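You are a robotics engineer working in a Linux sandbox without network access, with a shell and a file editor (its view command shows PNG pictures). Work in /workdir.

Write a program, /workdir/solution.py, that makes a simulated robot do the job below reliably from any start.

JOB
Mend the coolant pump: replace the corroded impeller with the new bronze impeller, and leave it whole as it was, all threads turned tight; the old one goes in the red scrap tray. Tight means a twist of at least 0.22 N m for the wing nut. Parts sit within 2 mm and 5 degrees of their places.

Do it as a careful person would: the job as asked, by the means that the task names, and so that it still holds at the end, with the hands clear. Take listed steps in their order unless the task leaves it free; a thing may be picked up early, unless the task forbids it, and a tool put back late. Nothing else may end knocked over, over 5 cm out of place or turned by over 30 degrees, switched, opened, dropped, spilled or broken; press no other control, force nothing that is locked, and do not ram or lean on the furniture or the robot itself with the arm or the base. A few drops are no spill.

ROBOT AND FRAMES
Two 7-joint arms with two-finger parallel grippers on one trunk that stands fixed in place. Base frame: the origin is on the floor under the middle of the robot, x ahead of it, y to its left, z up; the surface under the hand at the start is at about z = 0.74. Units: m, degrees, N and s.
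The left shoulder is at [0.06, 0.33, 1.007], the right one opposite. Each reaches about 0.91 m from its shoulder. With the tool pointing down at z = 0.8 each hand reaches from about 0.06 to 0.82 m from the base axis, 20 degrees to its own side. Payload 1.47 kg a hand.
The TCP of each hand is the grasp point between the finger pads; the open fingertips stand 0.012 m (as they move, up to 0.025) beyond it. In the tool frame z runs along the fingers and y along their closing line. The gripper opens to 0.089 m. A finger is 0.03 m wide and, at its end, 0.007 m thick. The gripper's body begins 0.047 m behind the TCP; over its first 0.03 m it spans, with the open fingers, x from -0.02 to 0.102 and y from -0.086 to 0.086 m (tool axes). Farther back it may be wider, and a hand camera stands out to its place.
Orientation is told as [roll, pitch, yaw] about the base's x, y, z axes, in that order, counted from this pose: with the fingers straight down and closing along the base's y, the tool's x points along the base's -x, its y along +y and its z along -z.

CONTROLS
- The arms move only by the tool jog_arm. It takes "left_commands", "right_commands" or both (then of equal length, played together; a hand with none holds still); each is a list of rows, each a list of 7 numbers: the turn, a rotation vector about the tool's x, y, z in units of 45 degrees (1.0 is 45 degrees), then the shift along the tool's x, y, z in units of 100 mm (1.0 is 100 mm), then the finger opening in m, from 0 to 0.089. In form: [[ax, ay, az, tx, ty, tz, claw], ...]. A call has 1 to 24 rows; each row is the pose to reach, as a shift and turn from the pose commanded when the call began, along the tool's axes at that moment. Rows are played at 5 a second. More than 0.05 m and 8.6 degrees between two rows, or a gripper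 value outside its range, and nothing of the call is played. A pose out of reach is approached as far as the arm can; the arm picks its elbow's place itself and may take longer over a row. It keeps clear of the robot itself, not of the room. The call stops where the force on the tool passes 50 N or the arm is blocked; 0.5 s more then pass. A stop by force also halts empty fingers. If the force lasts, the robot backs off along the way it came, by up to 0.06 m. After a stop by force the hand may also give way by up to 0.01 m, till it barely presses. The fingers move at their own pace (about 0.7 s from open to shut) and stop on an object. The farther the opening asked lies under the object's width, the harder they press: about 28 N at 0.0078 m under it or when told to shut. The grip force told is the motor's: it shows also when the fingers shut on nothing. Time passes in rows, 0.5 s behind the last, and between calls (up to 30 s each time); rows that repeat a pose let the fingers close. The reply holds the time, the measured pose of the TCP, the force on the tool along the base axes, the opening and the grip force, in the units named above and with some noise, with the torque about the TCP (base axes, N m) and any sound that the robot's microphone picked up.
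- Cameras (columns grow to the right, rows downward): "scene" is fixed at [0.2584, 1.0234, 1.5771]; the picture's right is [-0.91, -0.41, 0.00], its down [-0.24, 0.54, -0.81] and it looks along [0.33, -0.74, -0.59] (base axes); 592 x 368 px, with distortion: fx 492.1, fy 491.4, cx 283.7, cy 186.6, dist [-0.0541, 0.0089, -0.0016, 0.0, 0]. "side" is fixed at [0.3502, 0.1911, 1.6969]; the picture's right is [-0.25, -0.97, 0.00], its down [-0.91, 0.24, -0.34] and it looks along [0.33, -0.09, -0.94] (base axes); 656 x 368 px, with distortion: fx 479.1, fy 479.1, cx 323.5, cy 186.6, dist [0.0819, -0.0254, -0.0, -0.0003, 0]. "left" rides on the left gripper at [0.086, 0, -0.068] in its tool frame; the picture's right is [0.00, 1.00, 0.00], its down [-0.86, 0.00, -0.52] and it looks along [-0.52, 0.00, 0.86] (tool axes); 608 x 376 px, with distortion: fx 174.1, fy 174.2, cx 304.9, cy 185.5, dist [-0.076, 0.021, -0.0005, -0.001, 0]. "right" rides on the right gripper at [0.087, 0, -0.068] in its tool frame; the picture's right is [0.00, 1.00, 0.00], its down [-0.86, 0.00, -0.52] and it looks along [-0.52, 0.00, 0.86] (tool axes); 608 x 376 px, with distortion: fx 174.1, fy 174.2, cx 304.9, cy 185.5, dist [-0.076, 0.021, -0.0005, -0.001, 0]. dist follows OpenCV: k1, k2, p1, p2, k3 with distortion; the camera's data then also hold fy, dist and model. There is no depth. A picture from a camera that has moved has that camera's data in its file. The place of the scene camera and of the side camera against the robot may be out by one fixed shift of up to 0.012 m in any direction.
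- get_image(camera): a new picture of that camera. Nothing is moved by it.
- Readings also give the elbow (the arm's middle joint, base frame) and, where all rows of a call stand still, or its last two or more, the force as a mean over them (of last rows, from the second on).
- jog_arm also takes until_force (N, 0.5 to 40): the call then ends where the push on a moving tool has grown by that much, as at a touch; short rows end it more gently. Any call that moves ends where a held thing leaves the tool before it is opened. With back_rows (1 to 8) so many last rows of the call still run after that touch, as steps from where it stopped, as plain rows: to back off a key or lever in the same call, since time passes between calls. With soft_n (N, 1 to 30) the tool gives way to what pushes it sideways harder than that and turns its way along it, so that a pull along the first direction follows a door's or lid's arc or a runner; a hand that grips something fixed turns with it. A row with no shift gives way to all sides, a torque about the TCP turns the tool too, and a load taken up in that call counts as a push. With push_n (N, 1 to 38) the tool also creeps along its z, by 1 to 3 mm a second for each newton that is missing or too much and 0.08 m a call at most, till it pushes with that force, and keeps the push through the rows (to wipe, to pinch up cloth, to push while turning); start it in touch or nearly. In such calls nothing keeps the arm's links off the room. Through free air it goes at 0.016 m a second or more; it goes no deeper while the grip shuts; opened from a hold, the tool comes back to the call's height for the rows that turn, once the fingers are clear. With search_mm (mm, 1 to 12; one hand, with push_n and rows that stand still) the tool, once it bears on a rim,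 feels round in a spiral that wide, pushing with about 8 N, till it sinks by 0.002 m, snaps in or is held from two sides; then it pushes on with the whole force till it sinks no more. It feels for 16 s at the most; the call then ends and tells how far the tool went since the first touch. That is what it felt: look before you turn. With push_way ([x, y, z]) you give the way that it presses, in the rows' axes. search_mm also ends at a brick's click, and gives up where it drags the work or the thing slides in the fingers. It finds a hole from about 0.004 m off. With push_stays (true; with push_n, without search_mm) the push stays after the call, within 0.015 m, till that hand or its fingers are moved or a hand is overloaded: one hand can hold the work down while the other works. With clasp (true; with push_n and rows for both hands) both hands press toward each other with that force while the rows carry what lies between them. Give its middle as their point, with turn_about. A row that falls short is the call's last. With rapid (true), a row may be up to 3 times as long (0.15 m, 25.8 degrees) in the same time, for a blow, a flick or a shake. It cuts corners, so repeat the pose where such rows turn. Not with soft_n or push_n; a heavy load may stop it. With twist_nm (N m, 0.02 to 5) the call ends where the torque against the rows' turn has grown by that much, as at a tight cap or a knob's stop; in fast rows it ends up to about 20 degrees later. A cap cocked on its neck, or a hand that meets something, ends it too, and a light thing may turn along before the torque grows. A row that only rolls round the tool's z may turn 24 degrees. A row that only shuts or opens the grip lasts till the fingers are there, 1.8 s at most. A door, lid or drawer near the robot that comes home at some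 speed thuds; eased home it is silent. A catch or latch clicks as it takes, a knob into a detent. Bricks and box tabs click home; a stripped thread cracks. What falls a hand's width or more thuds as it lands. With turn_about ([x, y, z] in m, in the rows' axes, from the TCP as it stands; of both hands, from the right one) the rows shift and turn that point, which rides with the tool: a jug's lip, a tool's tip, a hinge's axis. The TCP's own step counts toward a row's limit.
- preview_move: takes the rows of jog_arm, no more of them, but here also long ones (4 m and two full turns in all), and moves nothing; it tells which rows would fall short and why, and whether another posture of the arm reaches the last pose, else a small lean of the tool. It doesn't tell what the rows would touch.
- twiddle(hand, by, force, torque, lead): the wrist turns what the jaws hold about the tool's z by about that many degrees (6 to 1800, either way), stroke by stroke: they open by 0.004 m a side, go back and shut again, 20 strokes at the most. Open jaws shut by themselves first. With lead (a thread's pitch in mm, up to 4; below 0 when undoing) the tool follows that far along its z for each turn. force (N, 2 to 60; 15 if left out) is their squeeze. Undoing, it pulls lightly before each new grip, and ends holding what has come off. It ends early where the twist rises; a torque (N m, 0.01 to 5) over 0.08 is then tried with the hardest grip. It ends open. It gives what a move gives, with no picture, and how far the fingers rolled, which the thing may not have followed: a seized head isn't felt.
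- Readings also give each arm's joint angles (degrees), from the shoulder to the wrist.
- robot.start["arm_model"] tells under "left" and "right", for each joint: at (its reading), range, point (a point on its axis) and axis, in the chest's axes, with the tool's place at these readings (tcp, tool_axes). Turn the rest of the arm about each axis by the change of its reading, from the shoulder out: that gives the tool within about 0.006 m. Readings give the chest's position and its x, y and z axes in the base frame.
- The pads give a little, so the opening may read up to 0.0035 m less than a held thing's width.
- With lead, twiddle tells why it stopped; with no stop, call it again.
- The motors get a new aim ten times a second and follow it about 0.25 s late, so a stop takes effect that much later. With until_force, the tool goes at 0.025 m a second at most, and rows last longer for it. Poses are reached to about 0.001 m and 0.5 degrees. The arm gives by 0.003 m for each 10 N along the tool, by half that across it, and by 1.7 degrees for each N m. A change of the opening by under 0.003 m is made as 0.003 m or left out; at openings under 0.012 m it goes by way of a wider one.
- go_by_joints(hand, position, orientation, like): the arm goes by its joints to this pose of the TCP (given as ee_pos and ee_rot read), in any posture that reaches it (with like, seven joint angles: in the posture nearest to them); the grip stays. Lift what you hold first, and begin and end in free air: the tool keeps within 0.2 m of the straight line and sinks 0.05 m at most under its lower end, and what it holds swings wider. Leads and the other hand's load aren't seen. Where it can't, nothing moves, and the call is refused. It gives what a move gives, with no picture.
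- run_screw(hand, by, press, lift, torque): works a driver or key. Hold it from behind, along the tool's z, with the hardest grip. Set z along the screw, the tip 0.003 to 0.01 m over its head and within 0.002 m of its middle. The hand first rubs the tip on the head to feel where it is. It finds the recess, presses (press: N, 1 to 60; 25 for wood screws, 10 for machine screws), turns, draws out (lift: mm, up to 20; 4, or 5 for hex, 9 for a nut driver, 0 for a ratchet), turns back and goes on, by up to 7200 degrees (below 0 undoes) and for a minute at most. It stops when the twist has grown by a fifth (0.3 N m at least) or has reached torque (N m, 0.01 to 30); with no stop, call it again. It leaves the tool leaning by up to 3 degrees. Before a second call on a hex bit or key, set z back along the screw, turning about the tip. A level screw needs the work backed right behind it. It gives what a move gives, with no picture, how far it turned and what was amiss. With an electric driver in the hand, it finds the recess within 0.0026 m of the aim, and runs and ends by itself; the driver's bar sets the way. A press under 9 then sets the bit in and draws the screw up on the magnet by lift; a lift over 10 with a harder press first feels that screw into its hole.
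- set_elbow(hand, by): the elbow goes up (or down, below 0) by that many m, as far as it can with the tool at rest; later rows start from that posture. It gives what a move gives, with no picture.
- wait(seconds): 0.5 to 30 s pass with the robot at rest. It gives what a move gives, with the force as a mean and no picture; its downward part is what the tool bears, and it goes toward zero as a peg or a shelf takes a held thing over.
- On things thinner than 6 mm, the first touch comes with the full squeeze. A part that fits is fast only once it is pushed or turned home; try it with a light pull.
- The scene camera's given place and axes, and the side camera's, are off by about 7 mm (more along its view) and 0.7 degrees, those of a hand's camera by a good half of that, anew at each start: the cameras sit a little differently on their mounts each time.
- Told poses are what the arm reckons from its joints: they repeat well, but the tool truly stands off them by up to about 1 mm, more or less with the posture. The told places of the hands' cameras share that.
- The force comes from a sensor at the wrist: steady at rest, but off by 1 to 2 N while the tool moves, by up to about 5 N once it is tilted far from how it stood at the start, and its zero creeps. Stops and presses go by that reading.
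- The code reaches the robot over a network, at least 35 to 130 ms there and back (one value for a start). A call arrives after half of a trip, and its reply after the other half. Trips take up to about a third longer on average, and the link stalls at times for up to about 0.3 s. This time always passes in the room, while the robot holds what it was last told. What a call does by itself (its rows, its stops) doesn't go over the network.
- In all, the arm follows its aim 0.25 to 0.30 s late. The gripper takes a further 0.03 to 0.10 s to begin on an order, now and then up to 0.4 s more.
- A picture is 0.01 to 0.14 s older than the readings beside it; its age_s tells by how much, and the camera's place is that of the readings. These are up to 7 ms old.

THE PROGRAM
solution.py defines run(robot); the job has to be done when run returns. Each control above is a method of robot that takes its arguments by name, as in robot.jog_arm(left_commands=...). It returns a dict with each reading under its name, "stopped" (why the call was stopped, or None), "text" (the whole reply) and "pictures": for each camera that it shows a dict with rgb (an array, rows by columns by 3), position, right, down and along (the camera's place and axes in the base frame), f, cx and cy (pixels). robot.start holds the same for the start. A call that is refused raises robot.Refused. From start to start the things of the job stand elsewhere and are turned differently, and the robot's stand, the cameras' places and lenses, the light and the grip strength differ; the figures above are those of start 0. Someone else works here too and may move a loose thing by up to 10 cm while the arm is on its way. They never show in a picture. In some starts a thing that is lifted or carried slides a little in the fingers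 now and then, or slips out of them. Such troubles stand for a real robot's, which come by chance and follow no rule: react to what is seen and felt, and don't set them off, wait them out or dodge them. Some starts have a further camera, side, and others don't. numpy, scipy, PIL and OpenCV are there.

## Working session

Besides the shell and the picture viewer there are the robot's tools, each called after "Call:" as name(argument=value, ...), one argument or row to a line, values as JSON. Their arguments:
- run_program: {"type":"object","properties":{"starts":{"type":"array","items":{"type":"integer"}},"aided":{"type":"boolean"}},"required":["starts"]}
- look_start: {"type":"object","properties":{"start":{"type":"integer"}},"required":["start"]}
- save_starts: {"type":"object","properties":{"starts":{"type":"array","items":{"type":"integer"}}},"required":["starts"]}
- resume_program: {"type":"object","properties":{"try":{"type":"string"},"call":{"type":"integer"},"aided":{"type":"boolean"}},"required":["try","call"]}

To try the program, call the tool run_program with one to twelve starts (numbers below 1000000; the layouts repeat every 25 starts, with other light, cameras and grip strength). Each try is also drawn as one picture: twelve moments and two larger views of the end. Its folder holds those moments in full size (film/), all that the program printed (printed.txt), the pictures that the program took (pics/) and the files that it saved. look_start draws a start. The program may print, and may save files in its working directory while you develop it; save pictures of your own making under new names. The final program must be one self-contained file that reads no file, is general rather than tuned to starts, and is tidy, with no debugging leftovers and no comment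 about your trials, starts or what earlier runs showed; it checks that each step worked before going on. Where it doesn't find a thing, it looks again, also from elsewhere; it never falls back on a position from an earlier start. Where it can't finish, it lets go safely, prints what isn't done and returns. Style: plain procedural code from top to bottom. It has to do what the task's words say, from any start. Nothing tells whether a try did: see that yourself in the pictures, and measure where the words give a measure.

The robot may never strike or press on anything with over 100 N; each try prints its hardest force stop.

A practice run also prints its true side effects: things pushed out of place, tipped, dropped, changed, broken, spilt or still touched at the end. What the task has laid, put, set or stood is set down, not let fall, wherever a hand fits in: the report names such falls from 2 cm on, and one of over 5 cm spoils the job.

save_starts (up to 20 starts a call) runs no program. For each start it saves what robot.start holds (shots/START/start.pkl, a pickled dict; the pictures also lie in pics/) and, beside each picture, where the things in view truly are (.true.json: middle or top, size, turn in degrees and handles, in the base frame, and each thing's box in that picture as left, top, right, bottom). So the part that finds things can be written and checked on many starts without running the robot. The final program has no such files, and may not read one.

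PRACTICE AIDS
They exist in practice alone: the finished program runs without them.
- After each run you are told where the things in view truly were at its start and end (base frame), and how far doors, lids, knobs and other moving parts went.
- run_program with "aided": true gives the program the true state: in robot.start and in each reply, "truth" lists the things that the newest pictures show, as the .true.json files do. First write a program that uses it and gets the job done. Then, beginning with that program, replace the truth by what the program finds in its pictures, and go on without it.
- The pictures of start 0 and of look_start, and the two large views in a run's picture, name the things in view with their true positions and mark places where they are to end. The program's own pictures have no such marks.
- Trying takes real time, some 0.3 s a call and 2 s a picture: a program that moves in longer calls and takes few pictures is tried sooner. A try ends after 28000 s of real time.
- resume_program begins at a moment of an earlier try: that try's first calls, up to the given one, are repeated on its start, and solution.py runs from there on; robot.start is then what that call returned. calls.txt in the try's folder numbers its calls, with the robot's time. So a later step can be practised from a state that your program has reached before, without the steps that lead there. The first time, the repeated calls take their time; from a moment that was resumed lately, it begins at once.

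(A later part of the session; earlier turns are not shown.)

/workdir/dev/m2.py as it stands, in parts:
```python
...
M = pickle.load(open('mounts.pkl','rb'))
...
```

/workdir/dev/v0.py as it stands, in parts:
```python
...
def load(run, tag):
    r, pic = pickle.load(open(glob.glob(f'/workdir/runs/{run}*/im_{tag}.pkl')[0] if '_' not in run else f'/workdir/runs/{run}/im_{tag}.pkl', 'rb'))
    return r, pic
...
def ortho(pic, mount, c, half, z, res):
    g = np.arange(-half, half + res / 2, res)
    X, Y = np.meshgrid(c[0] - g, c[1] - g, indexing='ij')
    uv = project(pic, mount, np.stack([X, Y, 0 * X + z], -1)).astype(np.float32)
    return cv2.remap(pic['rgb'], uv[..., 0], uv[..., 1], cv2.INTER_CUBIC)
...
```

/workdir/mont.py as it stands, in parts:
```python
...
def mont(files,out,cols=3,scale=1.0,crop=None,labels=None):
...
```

```bash
cd /workdir; cat dev/v0.py dev/v1.py dev/cal.py dev/m2.py; cat mont.py dev/vw.py
```

```text
import numpy as np, cv2, pickle, glob
from scipy.spatial.transform import Rotation as Rot
from scipy.optimize import least_squares
from scipy.ndimage import map_coordinates
np.set_printoptions(precision=4, suppress=True, linewidth=200)
DOWN = np.diag([-1.0, 1.0, -1.0])
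def load(run, tag):
    r, pic = pickle.load(open(glob.glob(f'/workdir/runs/{run}*/im_{tag}.pkl')[0] if '_' not in run else f'/workdir/runs/{run}/im_{tag}.pkl', 'rb'))
    return r, pic
def cam(pic, mount):
    axes = Rot.from_matrix(np.array([pic['right'], pic['down'], pic['along']]).T).as_matrix()
    return pic['position'] + axes @ mount[:3], axes @ Rot.from_rotvec(mount[3:]).as_matrix()
def project(pic, mount, P):
    pos, axes = cam(pic, mount)
    X = (P - pos) @ axes
    z = np.maximum(X[..., 2], 1e-3)
    x, y = X[..., 0] / z, X[..., 1] / z
    k1, k2, p1, p2, k3 = pic['dist']
    r2 = x * x + y * y
    s = 1 + r2 * (k1 + r2 * (k2 + r2 * k3))
    return np.stack([pic['cx'] + pic['f'] * (x * s + 2 * p1 * x * y + p2 * (r2 + 2 * x * x)),
                     pic['cy'] + pic['fy'] * (y * s + p1 * (r2 + 2 * y * y) + 2 * p2 * x * y)], -1)
def ortho(pic, mount, c, half, z, res):
    g = np.arange(-half, half + res / 2, res)
    X, Y = np.meshgrid(c[0] - g, c[1] - g, indexing='ij')
    uv = project(pic, mount, np.stack([X, Y, 0 * X + z], -1)).astype(np.float32)
    return cv2.remap(pic['rgb'], uv[..., 0], uv[..., 1], cv2.INTER_CUBIC)
def grid(im, half, res, step=0.01):
    im = im.copy(); n = int(round(half / res))
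    for k in range(-int(half / step), int(half / step) + 1):
        for j in range(-int(half / step), int(half / step) + 1):
            cv2.circle(im, (n + int(round(k * step / res)), n + int(round(j * step / res))), 1 + (k % 5 == 0 and j % 5 == 0), (255, 255, 0), -1)
    return im
from v0 import *
OPT = dict(gamma=1.0, half=0.0)
LIGHT = np.array([1, 1, 1]) / 3
RED = np.array([1.0, -1.0, 0]); TEAL = -RED; WARM = np.array([1.0, 0, -1.0])
def circle(x, y, z, r, colour, hole=False):
    a = np.linspace(0, 2 * np.pi, max(16, int(2 * np.pi * r / 0.0025)), endpoint=False)
    n = np.stack([np.cos(a), np.sin(a), 0 * a], 1)
    return np.hstack([[x, y, z] + r * n, -n if hole else n, np.tile(colour, (len(a), 1))])
def circ(x, y, z, r, colour, hole=False, k=32, wall=0):
    a = np.linspace(0, 2 * np.pi, k, endpoint=False)
    n = np.stack([np.cos(a), np.sin(a), 0 * a], 1)
    return np.hstack([[x, y, z] + r * n, -n if hole else n, np.tile([*colour, wall], (len(a), 1))])
def poly(C, z, colour, hole=False, k=10, m=0.15, wall=0):
    out = []
    C = np.array(C, float)
    for a, b in zip(C, np.roll(C, -1, 0)):
        n = np.array([b[1] - a[1], a[0] - b[0], 0]); n /= np.linalg.norm(n)
        for t in np.linspace(m, 1 - m, k):
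            out.append([*(a + (b - a) * t), z, *(-n if hole else n), *colour, wall])
    return np.array(out)
def box(x0, x1, y0, y1): return [(x0, y0), (x1, y0), (x1, y1), (x0, y1)]
def turn(p): return Rot.from_rotvec([p[4], p[5], 0], degrees=True).as_matrix() @ Rot.from_euler('z', p[3], degrees=True).as_matrix()
def prep(r, pic, hand):
    R = Rot.from_euler('xyz', r[hand + '_ee_rot'], degrees=True).as_matrix() @ DOWN
    img = (255 * (pic['rgb'] / 255.0) ** OPT['gamma']).astype(np.float32)
    return dict(pic, cx=pic['cx'] + OPT['half'], cy=pic['cy'] + OPT['half'], img=img, tcp=np.array(r[hand + '_ee_pos']), tool=R, opening=r[hand + '_opening'])
def hidden(v, mount, P, pose, solids):
    pos = cam(v, mount)[0]
    C, Q = (pos - v['tcp']) @ v['tool'], (P - v['tcp']) @ v['tool']
    out = np.zeros(len(P), bool)
    for x in (0.018, 0, -0.018):
        t = (x - C[0]) / np.minimum(Q[:, 0] - C[0], -1e-6)
        y, z = np.abs(C[1] + t * (Q[:, 1] - C[1])), C[2] + t * (Q[:, 2] - C[2])
        out |= (t < 1) & ((z < -0.04) | (z < 0.028) & (y > v['opening'] / 2 - 0.002) & (y < v['opening'] / 2 + 0.011 + 0.4 * (0.025 - z)))
    R = turn(pose)
    C, Q = (pos - pose[:3]) @ R, (P - pose[:3]) @ R
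    for x, y, r, z0, z1 in solids:
        for z in np.linspace(z0, z1, 5):
            t = (z - Q[:, 2]) / (C[2] - Q[:, 2])
            out |= (z > Q[:, 2] - 0.0005) & (z1 > Q[:, 2] + 0.0005) & (np.hypot(Q[:, 0] + t * (C[0] - Q[:, 0]) - x, Q[:, 1] + t * (C[1] - Q[:, 1]) - y) < r)
    return out
def measure(v, mount, E, pose, solids, reach):
    R = turn(pose)
    P, N = E[:, :3] @ R.T + pose[:3], E[:, 3:6] @ R.T
    uv = project(v, mount, P)
    t = project(v, mount, P + 1e-4 * np.cross(R[:, 2], N)) - uv
    n = np.stack([t[:, 1], -t[:, 0]], 1) / np.linalg.norm(t, axis=1)[:, None]
    n *= np.sign(np.sum(n * (project(v, mount, P + 1e-4 * N) - uv), 1))[:, None]
    s = np.arange(-reach - 1, reach + 1.01, 0.25)
    prof = 0
    for side in (-0.7, 0, 0.7):
        g = (uv[:, None] + s[None, :, None] * n[:, None] + side * n[:, None, ::-1] * [1, -1]).astype(np.float32)
        prof = prof + np.einsum('nsc,nc->ns', cv2.remap(v['img'], g[..., 0], g[..., 1], cv2.INTER_CUBIC), E[:, 6:9]) / 3
    grad = (prof[:, :-6] - prof[:, 6:]) / 1.5; s = s[3:-3]
    peak = (grad[:, 1:-1] >= grad[:, :-2]) & (grad[:, 1:-1] > grad[:, 2:])
    k = 1 + np.argmax(peak * grad[:, 1:-1] * np.exp(-0.5 * (s[1:-1] / reach) ** 2), 1)
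    i = np.arange(len(E)); a, b, c = grad[i, k - 1], grad[i, k], grad[i, k + 1]
    d = s[k] + 0.25 * np.clip(0.5 * (a - c) / np.minimum(a - 2 * b + c, -1e-6), -1, 1)
    H, W = v['img'].shape[:2]
    seen = ~hidden(v, mount, P, pose, solids) & (uv[:, 0] > 6) & (uv[:, 0] < W - 7) & (uv[:, 1] > 6) & (uv[:, 1] < H - 7)
    ray = cam(v, mount)[0] - P
    seen &= E[:, 9] * np.sum(N * ray, 1) / ray[:, 2] < 0.0003
    ok = seen & peak[i, k - 1] & (b > 2.5)
    return uv + d[:, None] * n, n, ok * np.minimum(1, b / 12), seen
def bundle(groups, build, x0, sig, reaches=(8, 5, 3, 2, 2, 2), verbose=False):
    """build(x, gi) -> (E, solids, pose, mount, bias)"""
    x = np.array(x0, float); x0 = x.copy(); sig = np.array(sig, float); free = np.nonzero(sig)[0]
    for reach in reaches:
        M = []
        for gi, G in enumerate(groups):
            E, so, pose, mount, bias = build(x, gi)
            M.append([measure(v, mount, E, pose, so, reach) for v in G])
        def res(x, only=None):
            out = []
            for gi, G in enumerate(groups):
                E, so, pose, mount, bias = build(x, gi)
                P = E[:, :3] @ turn(pose).T + pose[:3]
                for v, (t, n, w, s) in zip(G, M[gi]): out.append(np.sum((project(v, mount, P) - t) * n, 1) + bias)
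            return np.concatenate(out)
        w0 = np.concatenate([m[2] for G in M for m in G])
        r = res(x)
        J = np.stack([(res(x + np.eye(len(x))[j] * sig[j] * 1e-3) - r) * 1e3 for j in free], 1)
        u0 = ((x - x0)[free] / sig[free]); du = np.zeros(len(free))
        for it in range(8):
            w = w0 / (1 + ((r + J @ du) / (0.2 * reach)) ** 2) / 0.5 ** 2
            A = J.T @ (J * w[:, None]) + np.eye(len(free))
            du = np.linalg.solve(A, -J.T @ (w * r) - u0)
        x[free] += du * sig[free]
        r = r + J @ du
        seen = np.concatenate([m[3] for G in M for m in G])
        if verbose: print(reach, 'inl', round(np.sum((w0 > 0) & (abs(r) < 0.7)) / seen.sum(), 3), 'med', np.round(np.median(abs(r[w0 > 0])), 3))
    sd = np.zeros(len(x)); sd[free] = np.sqrt(np.diag(np.linalg.inv(A))) * sig[free]
    return x, sd, np.sum((w0 > 0) & (abs(r) < 0.7)) / seen.sum(), np.median(abs(r[w0 > 0]))
def draw(v, mount, E, pose, solids, scale=4, pad=12):
    P = E[:, :3] @ turn(pose).T + pose[:3]
    uv = project(v, mount, P); hid = hidden(v, mount, P, pose, solids)
    x0, y0 = np.maximum(uv.min(0).astype(int) - pad, 0); x1, y1 = uv.max(0).astype(int) + pad
    im = cv2.resize(v['rgb'][y0:y1, x0:x1], None, fx=scale, fy=scale, interpolation=cv2.INTER_CUBIC)
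    for p, h in zip(uv, hid):
        cv2.circle(im, (int(round((p[0] - x0 + 0.5) * scale - 0.5)), int(round((p[1] - y0 + 0.5) * scale - 0.5))), 1, (0, 0, 255) if h else (255, 0, 255), -1)
    return im
STUD = [(0.066 * np.cos(a), 0.066 * np.sin(a)) for a in np.radians([0, 120, 240])]
from v1 import *
def base_edges():
    return [poly(box(-0.075,0.0747,-0.0848,0.0848),0.0075,TEAL,k=14,m=0.05,wall=0.008), poly(box(-0.0725,-0.0596,-0.05,0.05),0.009,LIGHT,k=12,m=0.2)]
def closed():
    E = base_edges() + [circ(0,0,0.072,0.0551,LIGHT,k=90,wall=0.008), circ(0,0,0.104,0.0161,LIGHT,True,k=36)] + [circ(x,y,0.072,0.0122,LIGHT,k=24,wall=0.008) for x,y in STUD]
    so = [(0,0,0.023,0.072,0.103),(0,0,0.056,0.03,0.071)] + [(x,y,0.014,0.04,0.071) for x,y in STUD] + [(x,y,0.009,0.072,0.082) for x,y in STUD]
    return np.vstack(E), so
def calib(views, c):
    E, so = closed()
    x,sd,inl,med = bundle([views], lambda x,gi:(E,so,x[:6],x[6:12],0.17), [*c,0.74,0,0,0]+[0]*6, [0.002,0.002,0.0004,0.05,0.15,0.15]+[0.004]*3+[0.008]*3)
    return x[6:12], x[:6]
if __name__ == '__main__':
    M = {}
    for s,(h,c) in {0:('left',(0.66,0.13)),3:('right',(0.66,-0.07)),6:('right',(0.61,-0.02)),10:('right',(0.61,-0.07)),12:('left',(0.66,0.08)),17:('left',(0.61,0.03))}.items():
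        M[s] = calib([prep(*load(f'012_start{s}',f'p{k}'),h) for k in range(4)], c)
    M[24] = calib([prep(*load('004',t),'left') for t in 'a1 y60 y120 y180 y240 n0 n1'.split()], (0.61,0.08))
    pickle.dump(M, open('mounts.pkl','wb'))
    print(M[24])
    from vw import mont
    ims = []
    for s,c,yaw in [(0,(0.712,0.372),-107),(12,(0.816,0.27),-81),(17,(0.596,0.279),-94),(3,(0.527,0.133),-95),(6,(0.725,-0.04),-110),(10,(0.595,0.103),59)]:
        ims.append(ortho(load(f'012_start{s}','b1')[1], M[s][0] if s in (0,12,17) else np.zeros(6), c, 0.05, 0.754, 0.00025))
    for t in ('i0','i1'): ims.append(grid(ortho(load('004',t)[1], M[24][0], (0.672,0.3), 0.05, 0.754, 0.00025),0.05,0.00025))
    mont(ims,'../v/a.png',4)
from cal import *
from vw import mont
M = pickle.load(open('mounts.pkl','rb'))
GREEN = np.array([0,1.0,0])
def vanes(t0,a,b,z,hw,colour):
    u = np.linspace(-0.85,0.8,10); out=[]
    for k in range(6):
        f = lambda u: (0.027+0.012*u)[:,None]*np.stack([np.cos(np.radians(60*k+t0+a*u+b*u*u)),np.sin(np.radians(60*k+t0+a*u+b*u*u))],1)
        p=f(u); t=f(u+1e-3)-p; n=t[:,::-1]*[1,-1]/np.linalg.norm(t,axis=1)[:,None]
        for s in (1,-1): out.append(np.hstack([p+s*hw*n,np.full((len(u),1),z),s*n,np.zeros((len(u),1)),np.tile([*colour,0],(len(u),1))]))
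    return np.vstack(out)
hexa = lambda r,a=0: [(r*np.cos(t),r*np.sin(t)) for t in np.radians(np.arange(6)*60+a)]
def imp(d):
    R,zd,t0,a,b,zv,hw,hub,hx,ha,zh = d
    E=[circ(0,0,zd,R,WARM,k=70), vanes(t0,a,b,zv,hw,GREEN), circ(0,0,zh,hub,GREEN,k=24), poly(hexa(hx,ha),zh,LIGHT,True,k=4,m=0.25)]
    return np.vstack(E), [(0,0,0.013,0.004,0.028)]
def report(names,x,sd):
    for n,a,b in zip(names.split(),x,sd): print(n,round(a,5),'+-',round(b,5),end='; ')
    print()
if __name__=='__main__':
    d0=[0.038,0.003,-0.5,30,-1.5,0.014,0.0011,0.012,0.0056,0,0.029]; sg=[0.001,0.002,3,3,3,0.002,0.0005,0.0005,0.0005,3,0.0005]
    cs=[(0,(0.712,0.372),-107),(12,(0.816,0.27),-81),(17,(0.596,0.279),-94),(24,(0.672,0.3),103)]
    G=[[prep(*load(f'012_start{s}',t),'left') for t in ('b0','b1')] if s!=24 else [prep(*load('004',t),'left') for t in ('i0','i1','g0.0','n0')] for s,c,y in cs]
    x0=list(d0);sig=list(sg)
    for s,c,y in cs: x0+=[*c,0.74,y+90,0,0]; sig+=[0.002,0.002,0.0007,0.3,0.1,0.1]
    build=lambda x,gi:(*imp(x[:11]),x[11+6*gi:][:6],M[cs[gi][0]][0],0.17)
    x,sd,inl,med=bundle(G,build,x0,sig,reaches=(4,3,2,1.5,1.5,1.5)); print(inl,med)
    report('R zd t0 a b zv hw hub hx ha zh',x,sd); print(x[11:].reshape(-1,6))
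    ims=[]
    for gi,k in [(0,1),(3,0),(3,1)]:
        E,so,p,m,b=build(x,gi); ims.append(draw(G[gi][k],m,E,p,so,4 if k*gi==3 else 5))
    # open pump
    def opened(d):
        ro,ri,zg,rs,zs,hx,ha,zx=d
        E=base_edges()+[circ(0,0,zg,ro,RED,k=80),circ(0,0,zg,ri,RED,True,k=70),poly(hexa(hx,ha),zx,LIGHT,k=3,m=0.3)]+[circ(x,y,zs,rs,LIGHT,k=14,wall=0.02) for x,y in STUD]
        return np.vstack(E),[(0,0,0.056,0.03,0.063)]+[(x,y,0.014,0.04,0.063) for x,y in STUD]
    G=[[prep(*load('011',t),'right') for t in 's0 s1 s2 s3 o4'.split()],[prep(*load('011',t),'right') for t in ['c0']]+[prep(*load('010',t),'right') for t in ['c0','s0','o1']]]
    d0=[0.0535,0.0435,0.064,0.0038,0.0838,0.0046,0,0.07]
    build=lambda x,gi:(*(opened(x[:8]) if gi==0 else closed()),x[8:14],x[14:20],0.17)
    x,sd,inl,med=bundle(G,build,d0+[0.66,-0.02,0.74,0,0,0]+[0]*6,[0.001]*5+[0.0005,5,0.001]+[0.002,0.002,0.0004,0.05,0.15,0.15]+[0.004]*3+[0.008]*3); print(inl,med)
    report('ro ri zg rs zs hx ha zx',x,sd); print(x[8:]); m5=x[14:20]; M[5]=(m5,x[8:14]); pickle.dump(M,open('mounts.pkl','wb'))
    E,so,p,m,b=build(x,0); ims.append(draw(G[0][2],m,E,p,so,3))
    # nuts
    def nut(d):
        ro,ri,zr,w0,w1,hw,zw=d
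        return np.vstack([circ(0,0,zr,ro,LIGHT,k=20),circ(0,0,zr,ri,LIGHT,True,k=14)]+[poly(box(*sorted((s*w0,s*w1)),-hw,hw),zw,LIGHT,k=3,m=0.3) for s in (1,-1)]),[]
    G=[[prep(*load('010',t),'right') for t in ('nuts','nuts2')]]*3
    x0=[0.0072,0.0045,0.009,0.0125,0.019,0.0018,0.02];sig=[0.0005,0.0005,0.001,0.001,0.001,0.0005,0.001]
    for c,y in (((0.503,-0.118),-91),((0.5,-0.05),-104),((0.5,0.02),-97)): x0+=[*c,0.74,y,0,0]; sig+=[0.002,0.002,0.0003,2,0.1,0.1]
    build=lambda x,gi:(*nut(x[:7]),x[7+6*gi:][:6],m5,0.17)
    x,sd,inl,med=bundle(G,build,x0,sig,reaches=(2,2,1.5,1.5,1.5)); print(inl,med)
    report('ro ri zr w0 w1 hw zw',x,sd); print(x[7:].reshape(-1,6))
    E,so,p,m,b=build(x,1); ims.append(draw(G[1][0],m,E,p,so,8))
    # cover
    def cov(d):
        return np.vstack([circ(0,0,0.008,0.0551,LIGHT,k=90,wall=0.008), circ(0,0,0.04,0.0161,LIGHT,True,k=36)] + [circ(x,y,0.008,0.0122,LIGHT,k=24,wall=0.008) for x,y in STUD]+ [circ(x,y,0.008,d[0],LIGHT,True,k=16,wall=0.008) for x,y in STUD]),[(0,0,0.023,0.008,0.039)]
    G=[[prep(*load('011',t),'right')] for t in ('c5','c4')]
    build=lambda x,gi:(*cov(x[:1]),x[1+6*gi:][:6],m5,0.17)
    x,sd,inl,med=bundle(G,build,[0.0048,0.47,-0.22,0.74,-20,0,0,0.47,-0.22,0.849,-20,0,0],[0.001]+[0.002,0.002,0.002,1,1,1]*2,reaches=(4,3,2,1.5,1.5,1.5)); print(inl,med)
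    report('hole',x,sd); print(x[1:].reshape(-1,6)); print(sd[1:].reshape(-1,6)); print(G[1][0]['tcp'])
    E,so,p,m,b=build(x,1); ims.append(draw(G[1][0],m,E,p,so,2.5))
    mont(ims,'../v/a.png',3)
import sys
from PIL import Image, ImageDraw
def mont(files,out,cols=3,scale=1.0,crop=None,labels=None):
    ims=[Image.open(f).convert('RGB') if isinstance(f,str) else Image.fromarray(f) for f in files]
    if crop: ims=[i.crop(crop) for i in ims]
    if scale!=1: ims=[i.resize((int(i.width*scale),int(i.height*scale)),Image.BICUBIC) for i in ims]
    w=max(i.width for i in ims);h=max(i.height for i in ims)
    rows=(len(ims)+cols-1)//cols
    M=Image.new('RGB',(w*cols,h*rows))
    for k,i in enumerate(ims):
        M.paste(i,((k%cols)*w,(k//cols)*h))
        ImageDraw.Draw(M).text(((k%cols)*w+3,(k//cols)*h+3),labels[k] if labels else (files[k][-30:] if isinstance(files[k],str) else str(k)),fill=(255,255,0))
    M.save(out)
import pickle,sys,glob
sys.path.insert(0,'/workdir')
from mont import mont
def L(run,tag): return pickle.load(open(glob.glob(f'/workdir/runs/{run:03d}_*/im_{tag}.pkl')[0],'rb'))
def V(run,tags,out='v/a.png',cols=3,scale=1.0,crop=None):
    mont([L(run,t)[1]['rgb'] for t in tags],'/workdir/'+out,cols,scale,crop,labels=tags)
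```

```bash
cd /workdir; for f in dev/e6.py dev/e7.py dev/e8.py; do echo "#### $f"; cat $f; done; tail -5 runs/011_start5/calls.txt; ls shots/0 shots/0/pics; cat shots/0/pics/*scene.true.json | head -c 3000; cat dev/e4.py dev/e5.py
```

```text
#### dev/e6.py
def unscrew(h, n, y0, park):
    z = 0.8155
    lean = need_lean(h, np.array([*n, z + 0.03]))
    print('lean', lean)
    move(h, *at(h, [*n, 0.86], y0, lean), grip=0.046)
    move(h, *at(h, [*n, z], y0, lean), step=0.012); show(h, 'down', True)
    for k in range(14):
        way = [(*at(h, [*n, z], y0, lean), 0.021)]
        z += 0.000625 * (k < 13)
        way += [(*at(h, [*n, z], y0 + 208 * i / 10, lean), 0.021) for i in range(1, 11)]
        way += [(*way[-1][:2], 0.046)]
        way += [(*at(h, [*n, z], y0 + 208 * i / 10, lean), 0.046) for i in range(9, -1, -1)]
        if lean:
            way = [w for a, b in zip([CMD[h] + (0,)] + way, way) for w in line(a[:2], b[:2], b[2], astep=24)]
            play(h, way, rapid=True)
        else: play(h, way)
        print(k, S['r']['t'], tr('wing nut', np.array(n)), S['r']['stopped'])
    move(h, grip=0.0); show(h, 'grip'); 
    move(h, CMD[h][0] + [0, 0, 0.02], step=0.004); show(h, 'lift'); print(tr('wing nut', np.array(n)))
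    snap(h, f'n{n[1]}')
    p, R = CMD[h]
    move(h, p + [0,0,0.02])
    move(h, [*park, p[2] + 0.02])
    move(h, [*park, 0.772])
    touch(h, 0.015); show(h, 'set')
    move(h, grip=0.046)
    move(h, [*park, 0.89]); print(tr('wing nut', np.array(park)))

def run(robot):
    init(robot)
    h = 'right'
    r = move('left', [0.35,0.35,1.05])
    move(h, [0.6,-0.05,0.92], ori(-90))
    move(h, [0.6,-0.05,0.92], ori(-200))
    move(h, [0.6,-0.05,0.92], ori(-270))
    unscrew(h, (0.726, -0.02), -270, (0.50, -0.12))
    unscrew(h, (0.627, 0.037), -270, (0.50, -0.05))
    unscrew(h, (0.627, -0.077), -270, (0.50, 0.02))
#### dev/e7.py
def run(robot):
    init(robot)
    h = 'right'; c = np.array([0.66, -0.02, 0])
    move(h, [0.6, -0.02, 0.88], 0, astep=20)
    move(h, c + [0, 0, 0.865], grip=0.065); snap(h, 'c0')
    move(h, c + [0, 0, 0.820], step=0.015)
    move(h, grip=0.0); show(h, 'grip'); snap(h, 'c1')
    move(h, c + [0, 0, 0.842], step=0.003, until_force=15); show(h, 'lift'); snap(h, 'c2'); print(tr('pump cover')); 
    move(h, c + [0, 0, 0.865], step=0.01); snap(h, 'c3')
    move(h, [0.47, -0.22, 0.865], -20); snap(h, 'c4')
    move(h, [0.47, -0.22, 0.765]); touch(h, 0.02); show(h, 'set'); print(tr('pump cover'))
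    move(h, grip=0.065); move(h, [0.47, -0.22, 0.805]); snap(h, 'c5'); move(h, [0.47, -0.22, 0.865]); print(tr('pump cover'))
    move(h, c + [0, 0, 0.865], 0, grip=0.04); snap(h, 'o0')
    move(h, c + [0, 0, 0.835]); snap(h, 'o1')
    move(h, c + [0, 0, 0.79], step=0.004, until_force=4); show(h, 'vanes')
    move(h, CMD[h][:3] + [0,0,0.002])
    move(h, grip=0.0); show(h, 'grip'); snap(h, 'o2')
    move(h, c + [0, 0, 0.845], step=0.003, until_force=20); show(h, 'lift'); snap(h, 'o3'); print(tr('corroded impeller')); 
    move(h, [0.681,-0.258,0.845], -15); move(h, [0.681,-0.258,0.775]); touch(h, 0.02); show(h, 'set'); move(h, grip=0.04); move(h, [0.681,-0.258,0.845]); snap(h, 'o4')
    move(h, c + [0, 0, 0.845], 0); snap(h, 's0')
    move(h, c + [0.04, 0.02, 0.835], 0, need_lean(h, c + [0.04, 0.02, 0.835])); snap(h, 's1')
    move(h, c + [0, 0, 0.835], -60, (0,0)); snap(h, 's2')
    move(h, c + [0, 0, 0.835], -120); snap(h, 's3')
    move(h, c + [0, 0, 0.835], 0, grip=0.0)
    move(h, c + [0, 0, 0.82]); touch(h, 0.024); show(h, 'shaft')
    move(h, c + [0, 0, 0.835]);  move(h, c + [-0.05, 0, 0.835]); move(h, c + [-0.05, 0, 0.815]); touch(h, 0.02); show(h, 'rim')
    move(h, c + [-0.05, 0, 0.845])
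#### dev/e8.py
def run(robot):
    init(robot)
    T = robot.start['truth']
    g = lambda n: np.array([t for t in T if t['name'] == n][0]['centre'])
    c = g('pump cover') - [0.0115, 0, 0]; c[2] = 0
    h, o = ('left', 'right') if c[1] > 0 else ('right', 'left')
    move(o, [0.30, SIDE[o] * 0.40, 1.0], azimuth(o, [0.3, SIDE[o] * 0.4]) + SIDE[o] * 40, astep=20)
    az = azimuth(h, c)
    move(h, [*c[:2], 0.92], az + SIDE[h] * 25, step=0.045)
    for k, phi in enumerate((25, 115, 205, 295)):
        move(h, c + [0, 0, 0.862], az + SIDE[h] * phi, astep=23, hold=2); snap(h, f'p{k}')
    move(h, c + [0, 0, 0.862], az + SIDE[h] * 25, astep=23, grip=0.0, hold=2); snap(h, f'p4')
    move(h, c + [0, 0, 0.850]); touch(h, 0.012, 3, 0.0007); show(h, 'tube')
    move(h, c + [0, 0, 0.90], grip=0.046)
    b = g('bronze impeller'); b[2] = 0
    if h == 'right':
        move(h, [0.30, -0.40, 1.0], azimuth(h, [0.3, -0.4]) - 40, astep=20, step=0.045); h = 'left'
    ln = need_lean(h, b + [0, 0, 0.86])
    move(h, b + [0, 0, 0.90], azimuth(h, b) + 25, ln, step=0.045, grip=0.046, hold=2); snap(h, 'b0')
    move(h, b + [0, 0, 0.86], hold=2); snap(h, 'b1')
125 354.8 s jog_arm
126 355.8 s jog_arm
127 356.8 s jog_arm
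128 360.7 s jog_arm
129 361.7 s jog_arm
shots/0:
pics
start.pkl

shots/0/pics:
000_left.json
000_left.png
000_left.true.json
000_right.json
000_right.png
000_right.true.json
000_scene.json
000_scene.png
000_scene.true.json
000_side.json
000_side.png
000_side.true.json
{"time_s": 0.0, "things": [{"name": "bronze impeller", "centre": [0.712, 0.372, 0.754], "size": [0.08, 0.08, 0.029], "yaw": -107.0, "tilt": 0, "foot_top_z": [0.74, 0.769], "box": [202, 279, 238, 309]}, {"name": "pump cover", "centre": [0.671, 0.13, 0.824], "size": [0.14, 0.135, 0.04], "yaw": -90.0, "tilt": 0, "foot_top_z": [0.804, 0.844], "box": [256, 201, 310, 239]}, {"name": "wing nut", "centre": [0.726, 0.13, 0.822], "size": [0.039, 0.016, 0.02], "yaw": -90.0, "tilt": 0, "foot_top_z": [0.812, 0.832], "box": [257, 200, 265, 211]}, {"name": "wing nut", "centre": [0.627, 0.187, 0.822], "size": [0.039, 0.016, 0.02], "yaw": -90.0, "tilt": 0, "foot_top_z": [0.812, 0.832], "box": [284, 222, 291, 235]}, {"name": "wing nut", "centre": [0.627, 0.073, 0.822], "size": [0.039, 0.016, 0.02], "yaw": -90.0, "tilt": 0, "foot_top_z": [0.812, 0.832], "box": [302, 197, 309, 208]}, {"name": "corroded impeller", "centre": [0.66, 0.13, 0.797], "size": [0.08, 0.08, 0.029], "yaw": -90.0, "tilt": 0, "foot_top_z": [0.783, 0.812]}, {"name": "scrap", "top": [0.677, -0.083, 0.744], "size": [0.134, 0.134], "yaw": -102.0}]}def run(robot):
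    init(robot)
    h = 'left'
    n = np.array([0.5783, 0.1386, 0])
    z = 0.8443
    for k in range(6,22):
        move(h, grip=0.046)
        move(h, n + [0,0,z])
        play(h, [(n + [0, 0, z], ori(270 - 22.5 * i), 0.046) for i in range(1, 9)])
        move(h, grip=0.0); p0 = pose(h)[0]; f0=S['r']['left_force']
        way = [(n + [0, 0, z + 0.000625 * i / 8], ori(90 + 22.5 * i), 0.0) for i in range(1, 9)]
        z += 0.000625
        play(h, way); p1 = pose(h)[0]; f1=S['r']['left_force']; t1 = tr('wing nut', n)
        move(h, n + [0,0,z+0.004], hold=2); p2 = pose(h)[0]; f2=S['r']['left_force']
        print(k, p0, f0, p1, f1, p2[2], f2[2], t1, tr('wing nut', n)[0][0][2])
        if f2[2] > -2.0: break
        move(h, n + [0,0,z])
    snap(h, 'a')
    move(h, n + [0,0,z+0.02], hold=2, step=0.004); show(h); print(tr('wing nut', n))
    snap(h, 'b')
    move(h, n + [0,0.03,z+0.03], hold=2, step=0.01); show(h)
    snap(h, 'c')
def run(robot):
    init(robot)
    h = 'right'
    r = move('left', [0.35,0.35,1.05])
    n = np.array([0.726, -0.02, 0])
    move(h, [0.65,-0.05,0.92], ori(-90))
    r = preview(h, n + [0,0,0.84], ori(-90)); print({k:v for k,v in r.items()})
    for lean in (2,3,4,5,6,8):
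        R = leaned(h, n, -90, lean)
        p = n + [0,0,0.862] - R[:,2]*0.02
        t = preview(h, p, R)['text']
        move(h, p, R, hold=2); show(h, lean, True); print(t[:200])
    for yaw in (-135,-180,-225,-270,-300,-225,-135,-45,0,20):
        R = leaned(h, n, yaw, 7)
        p = n + [0,0,0.862] - R[:,2]*0.02
        move(h, p, R, hold=0); show(h, yaw, True)
```

```bash
cd /workdir; python3 -c "
from mont import mont
import glob
mont([glob.glob('shots/%d/pics/*_%s.png'%(s,c))[0] for s in (0,4,7) for c in ('scene','left','right')],'v/a.png',3)
"
```

```text
(no output)
```

View /workdir/v/a.png

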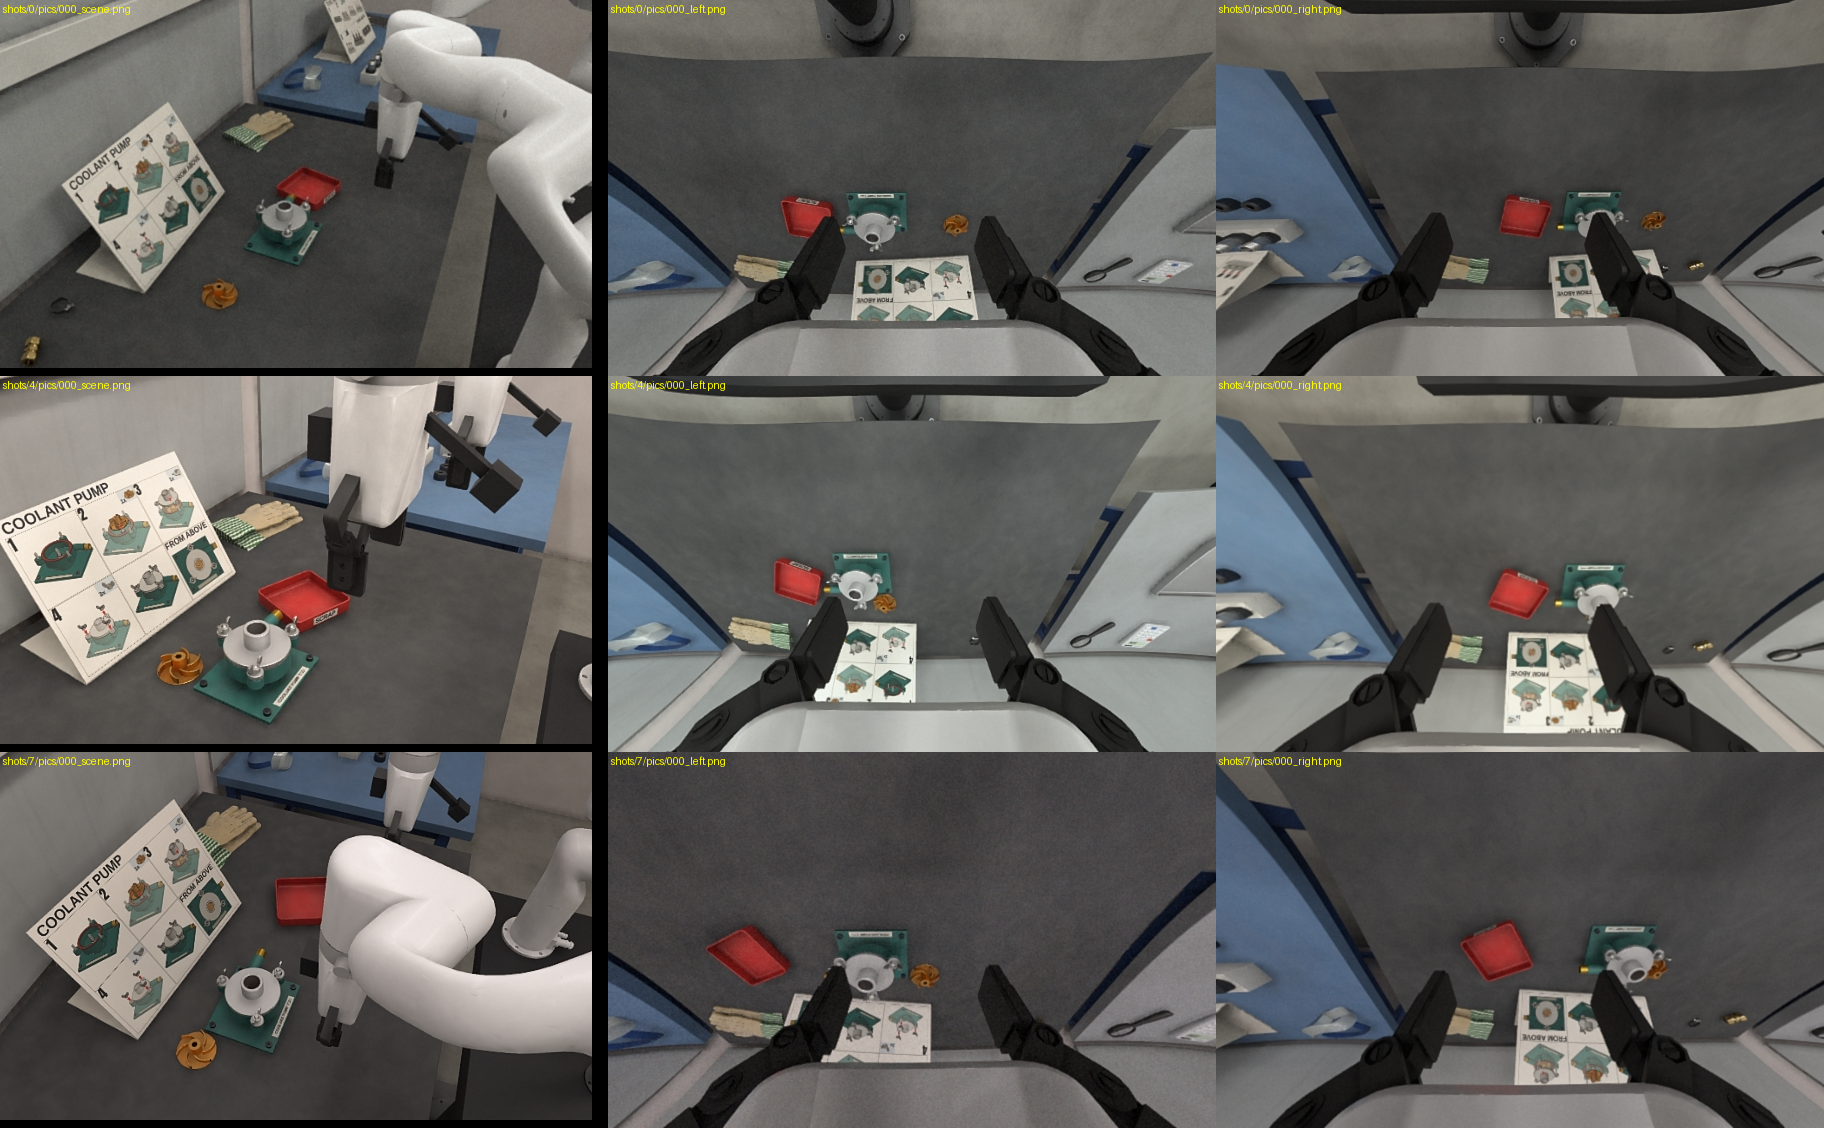

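```bash
cd /workdir/dev; cat > t.py <<'E'
from m2 import *
ims=[]
for s,h,c in [(0,'left',(0.66,0.13)),(17,'left',(0.61,0.03))]:
    m,p=M[s]
    for k in range(4):
        pic=load(f'012_start{s}',f'p{k}')[1]
        ims.append(ortho(pic,m,p[:2],0.1,0.825,0.0005))
for t in ('o1','o2','o3','o4'):
    ims.append(load('011',t)[1]['rgb'][:376,100:500])
mont(ims,'../v/a.png',4)
E
python3 t.py
```

```text
(no output)
```

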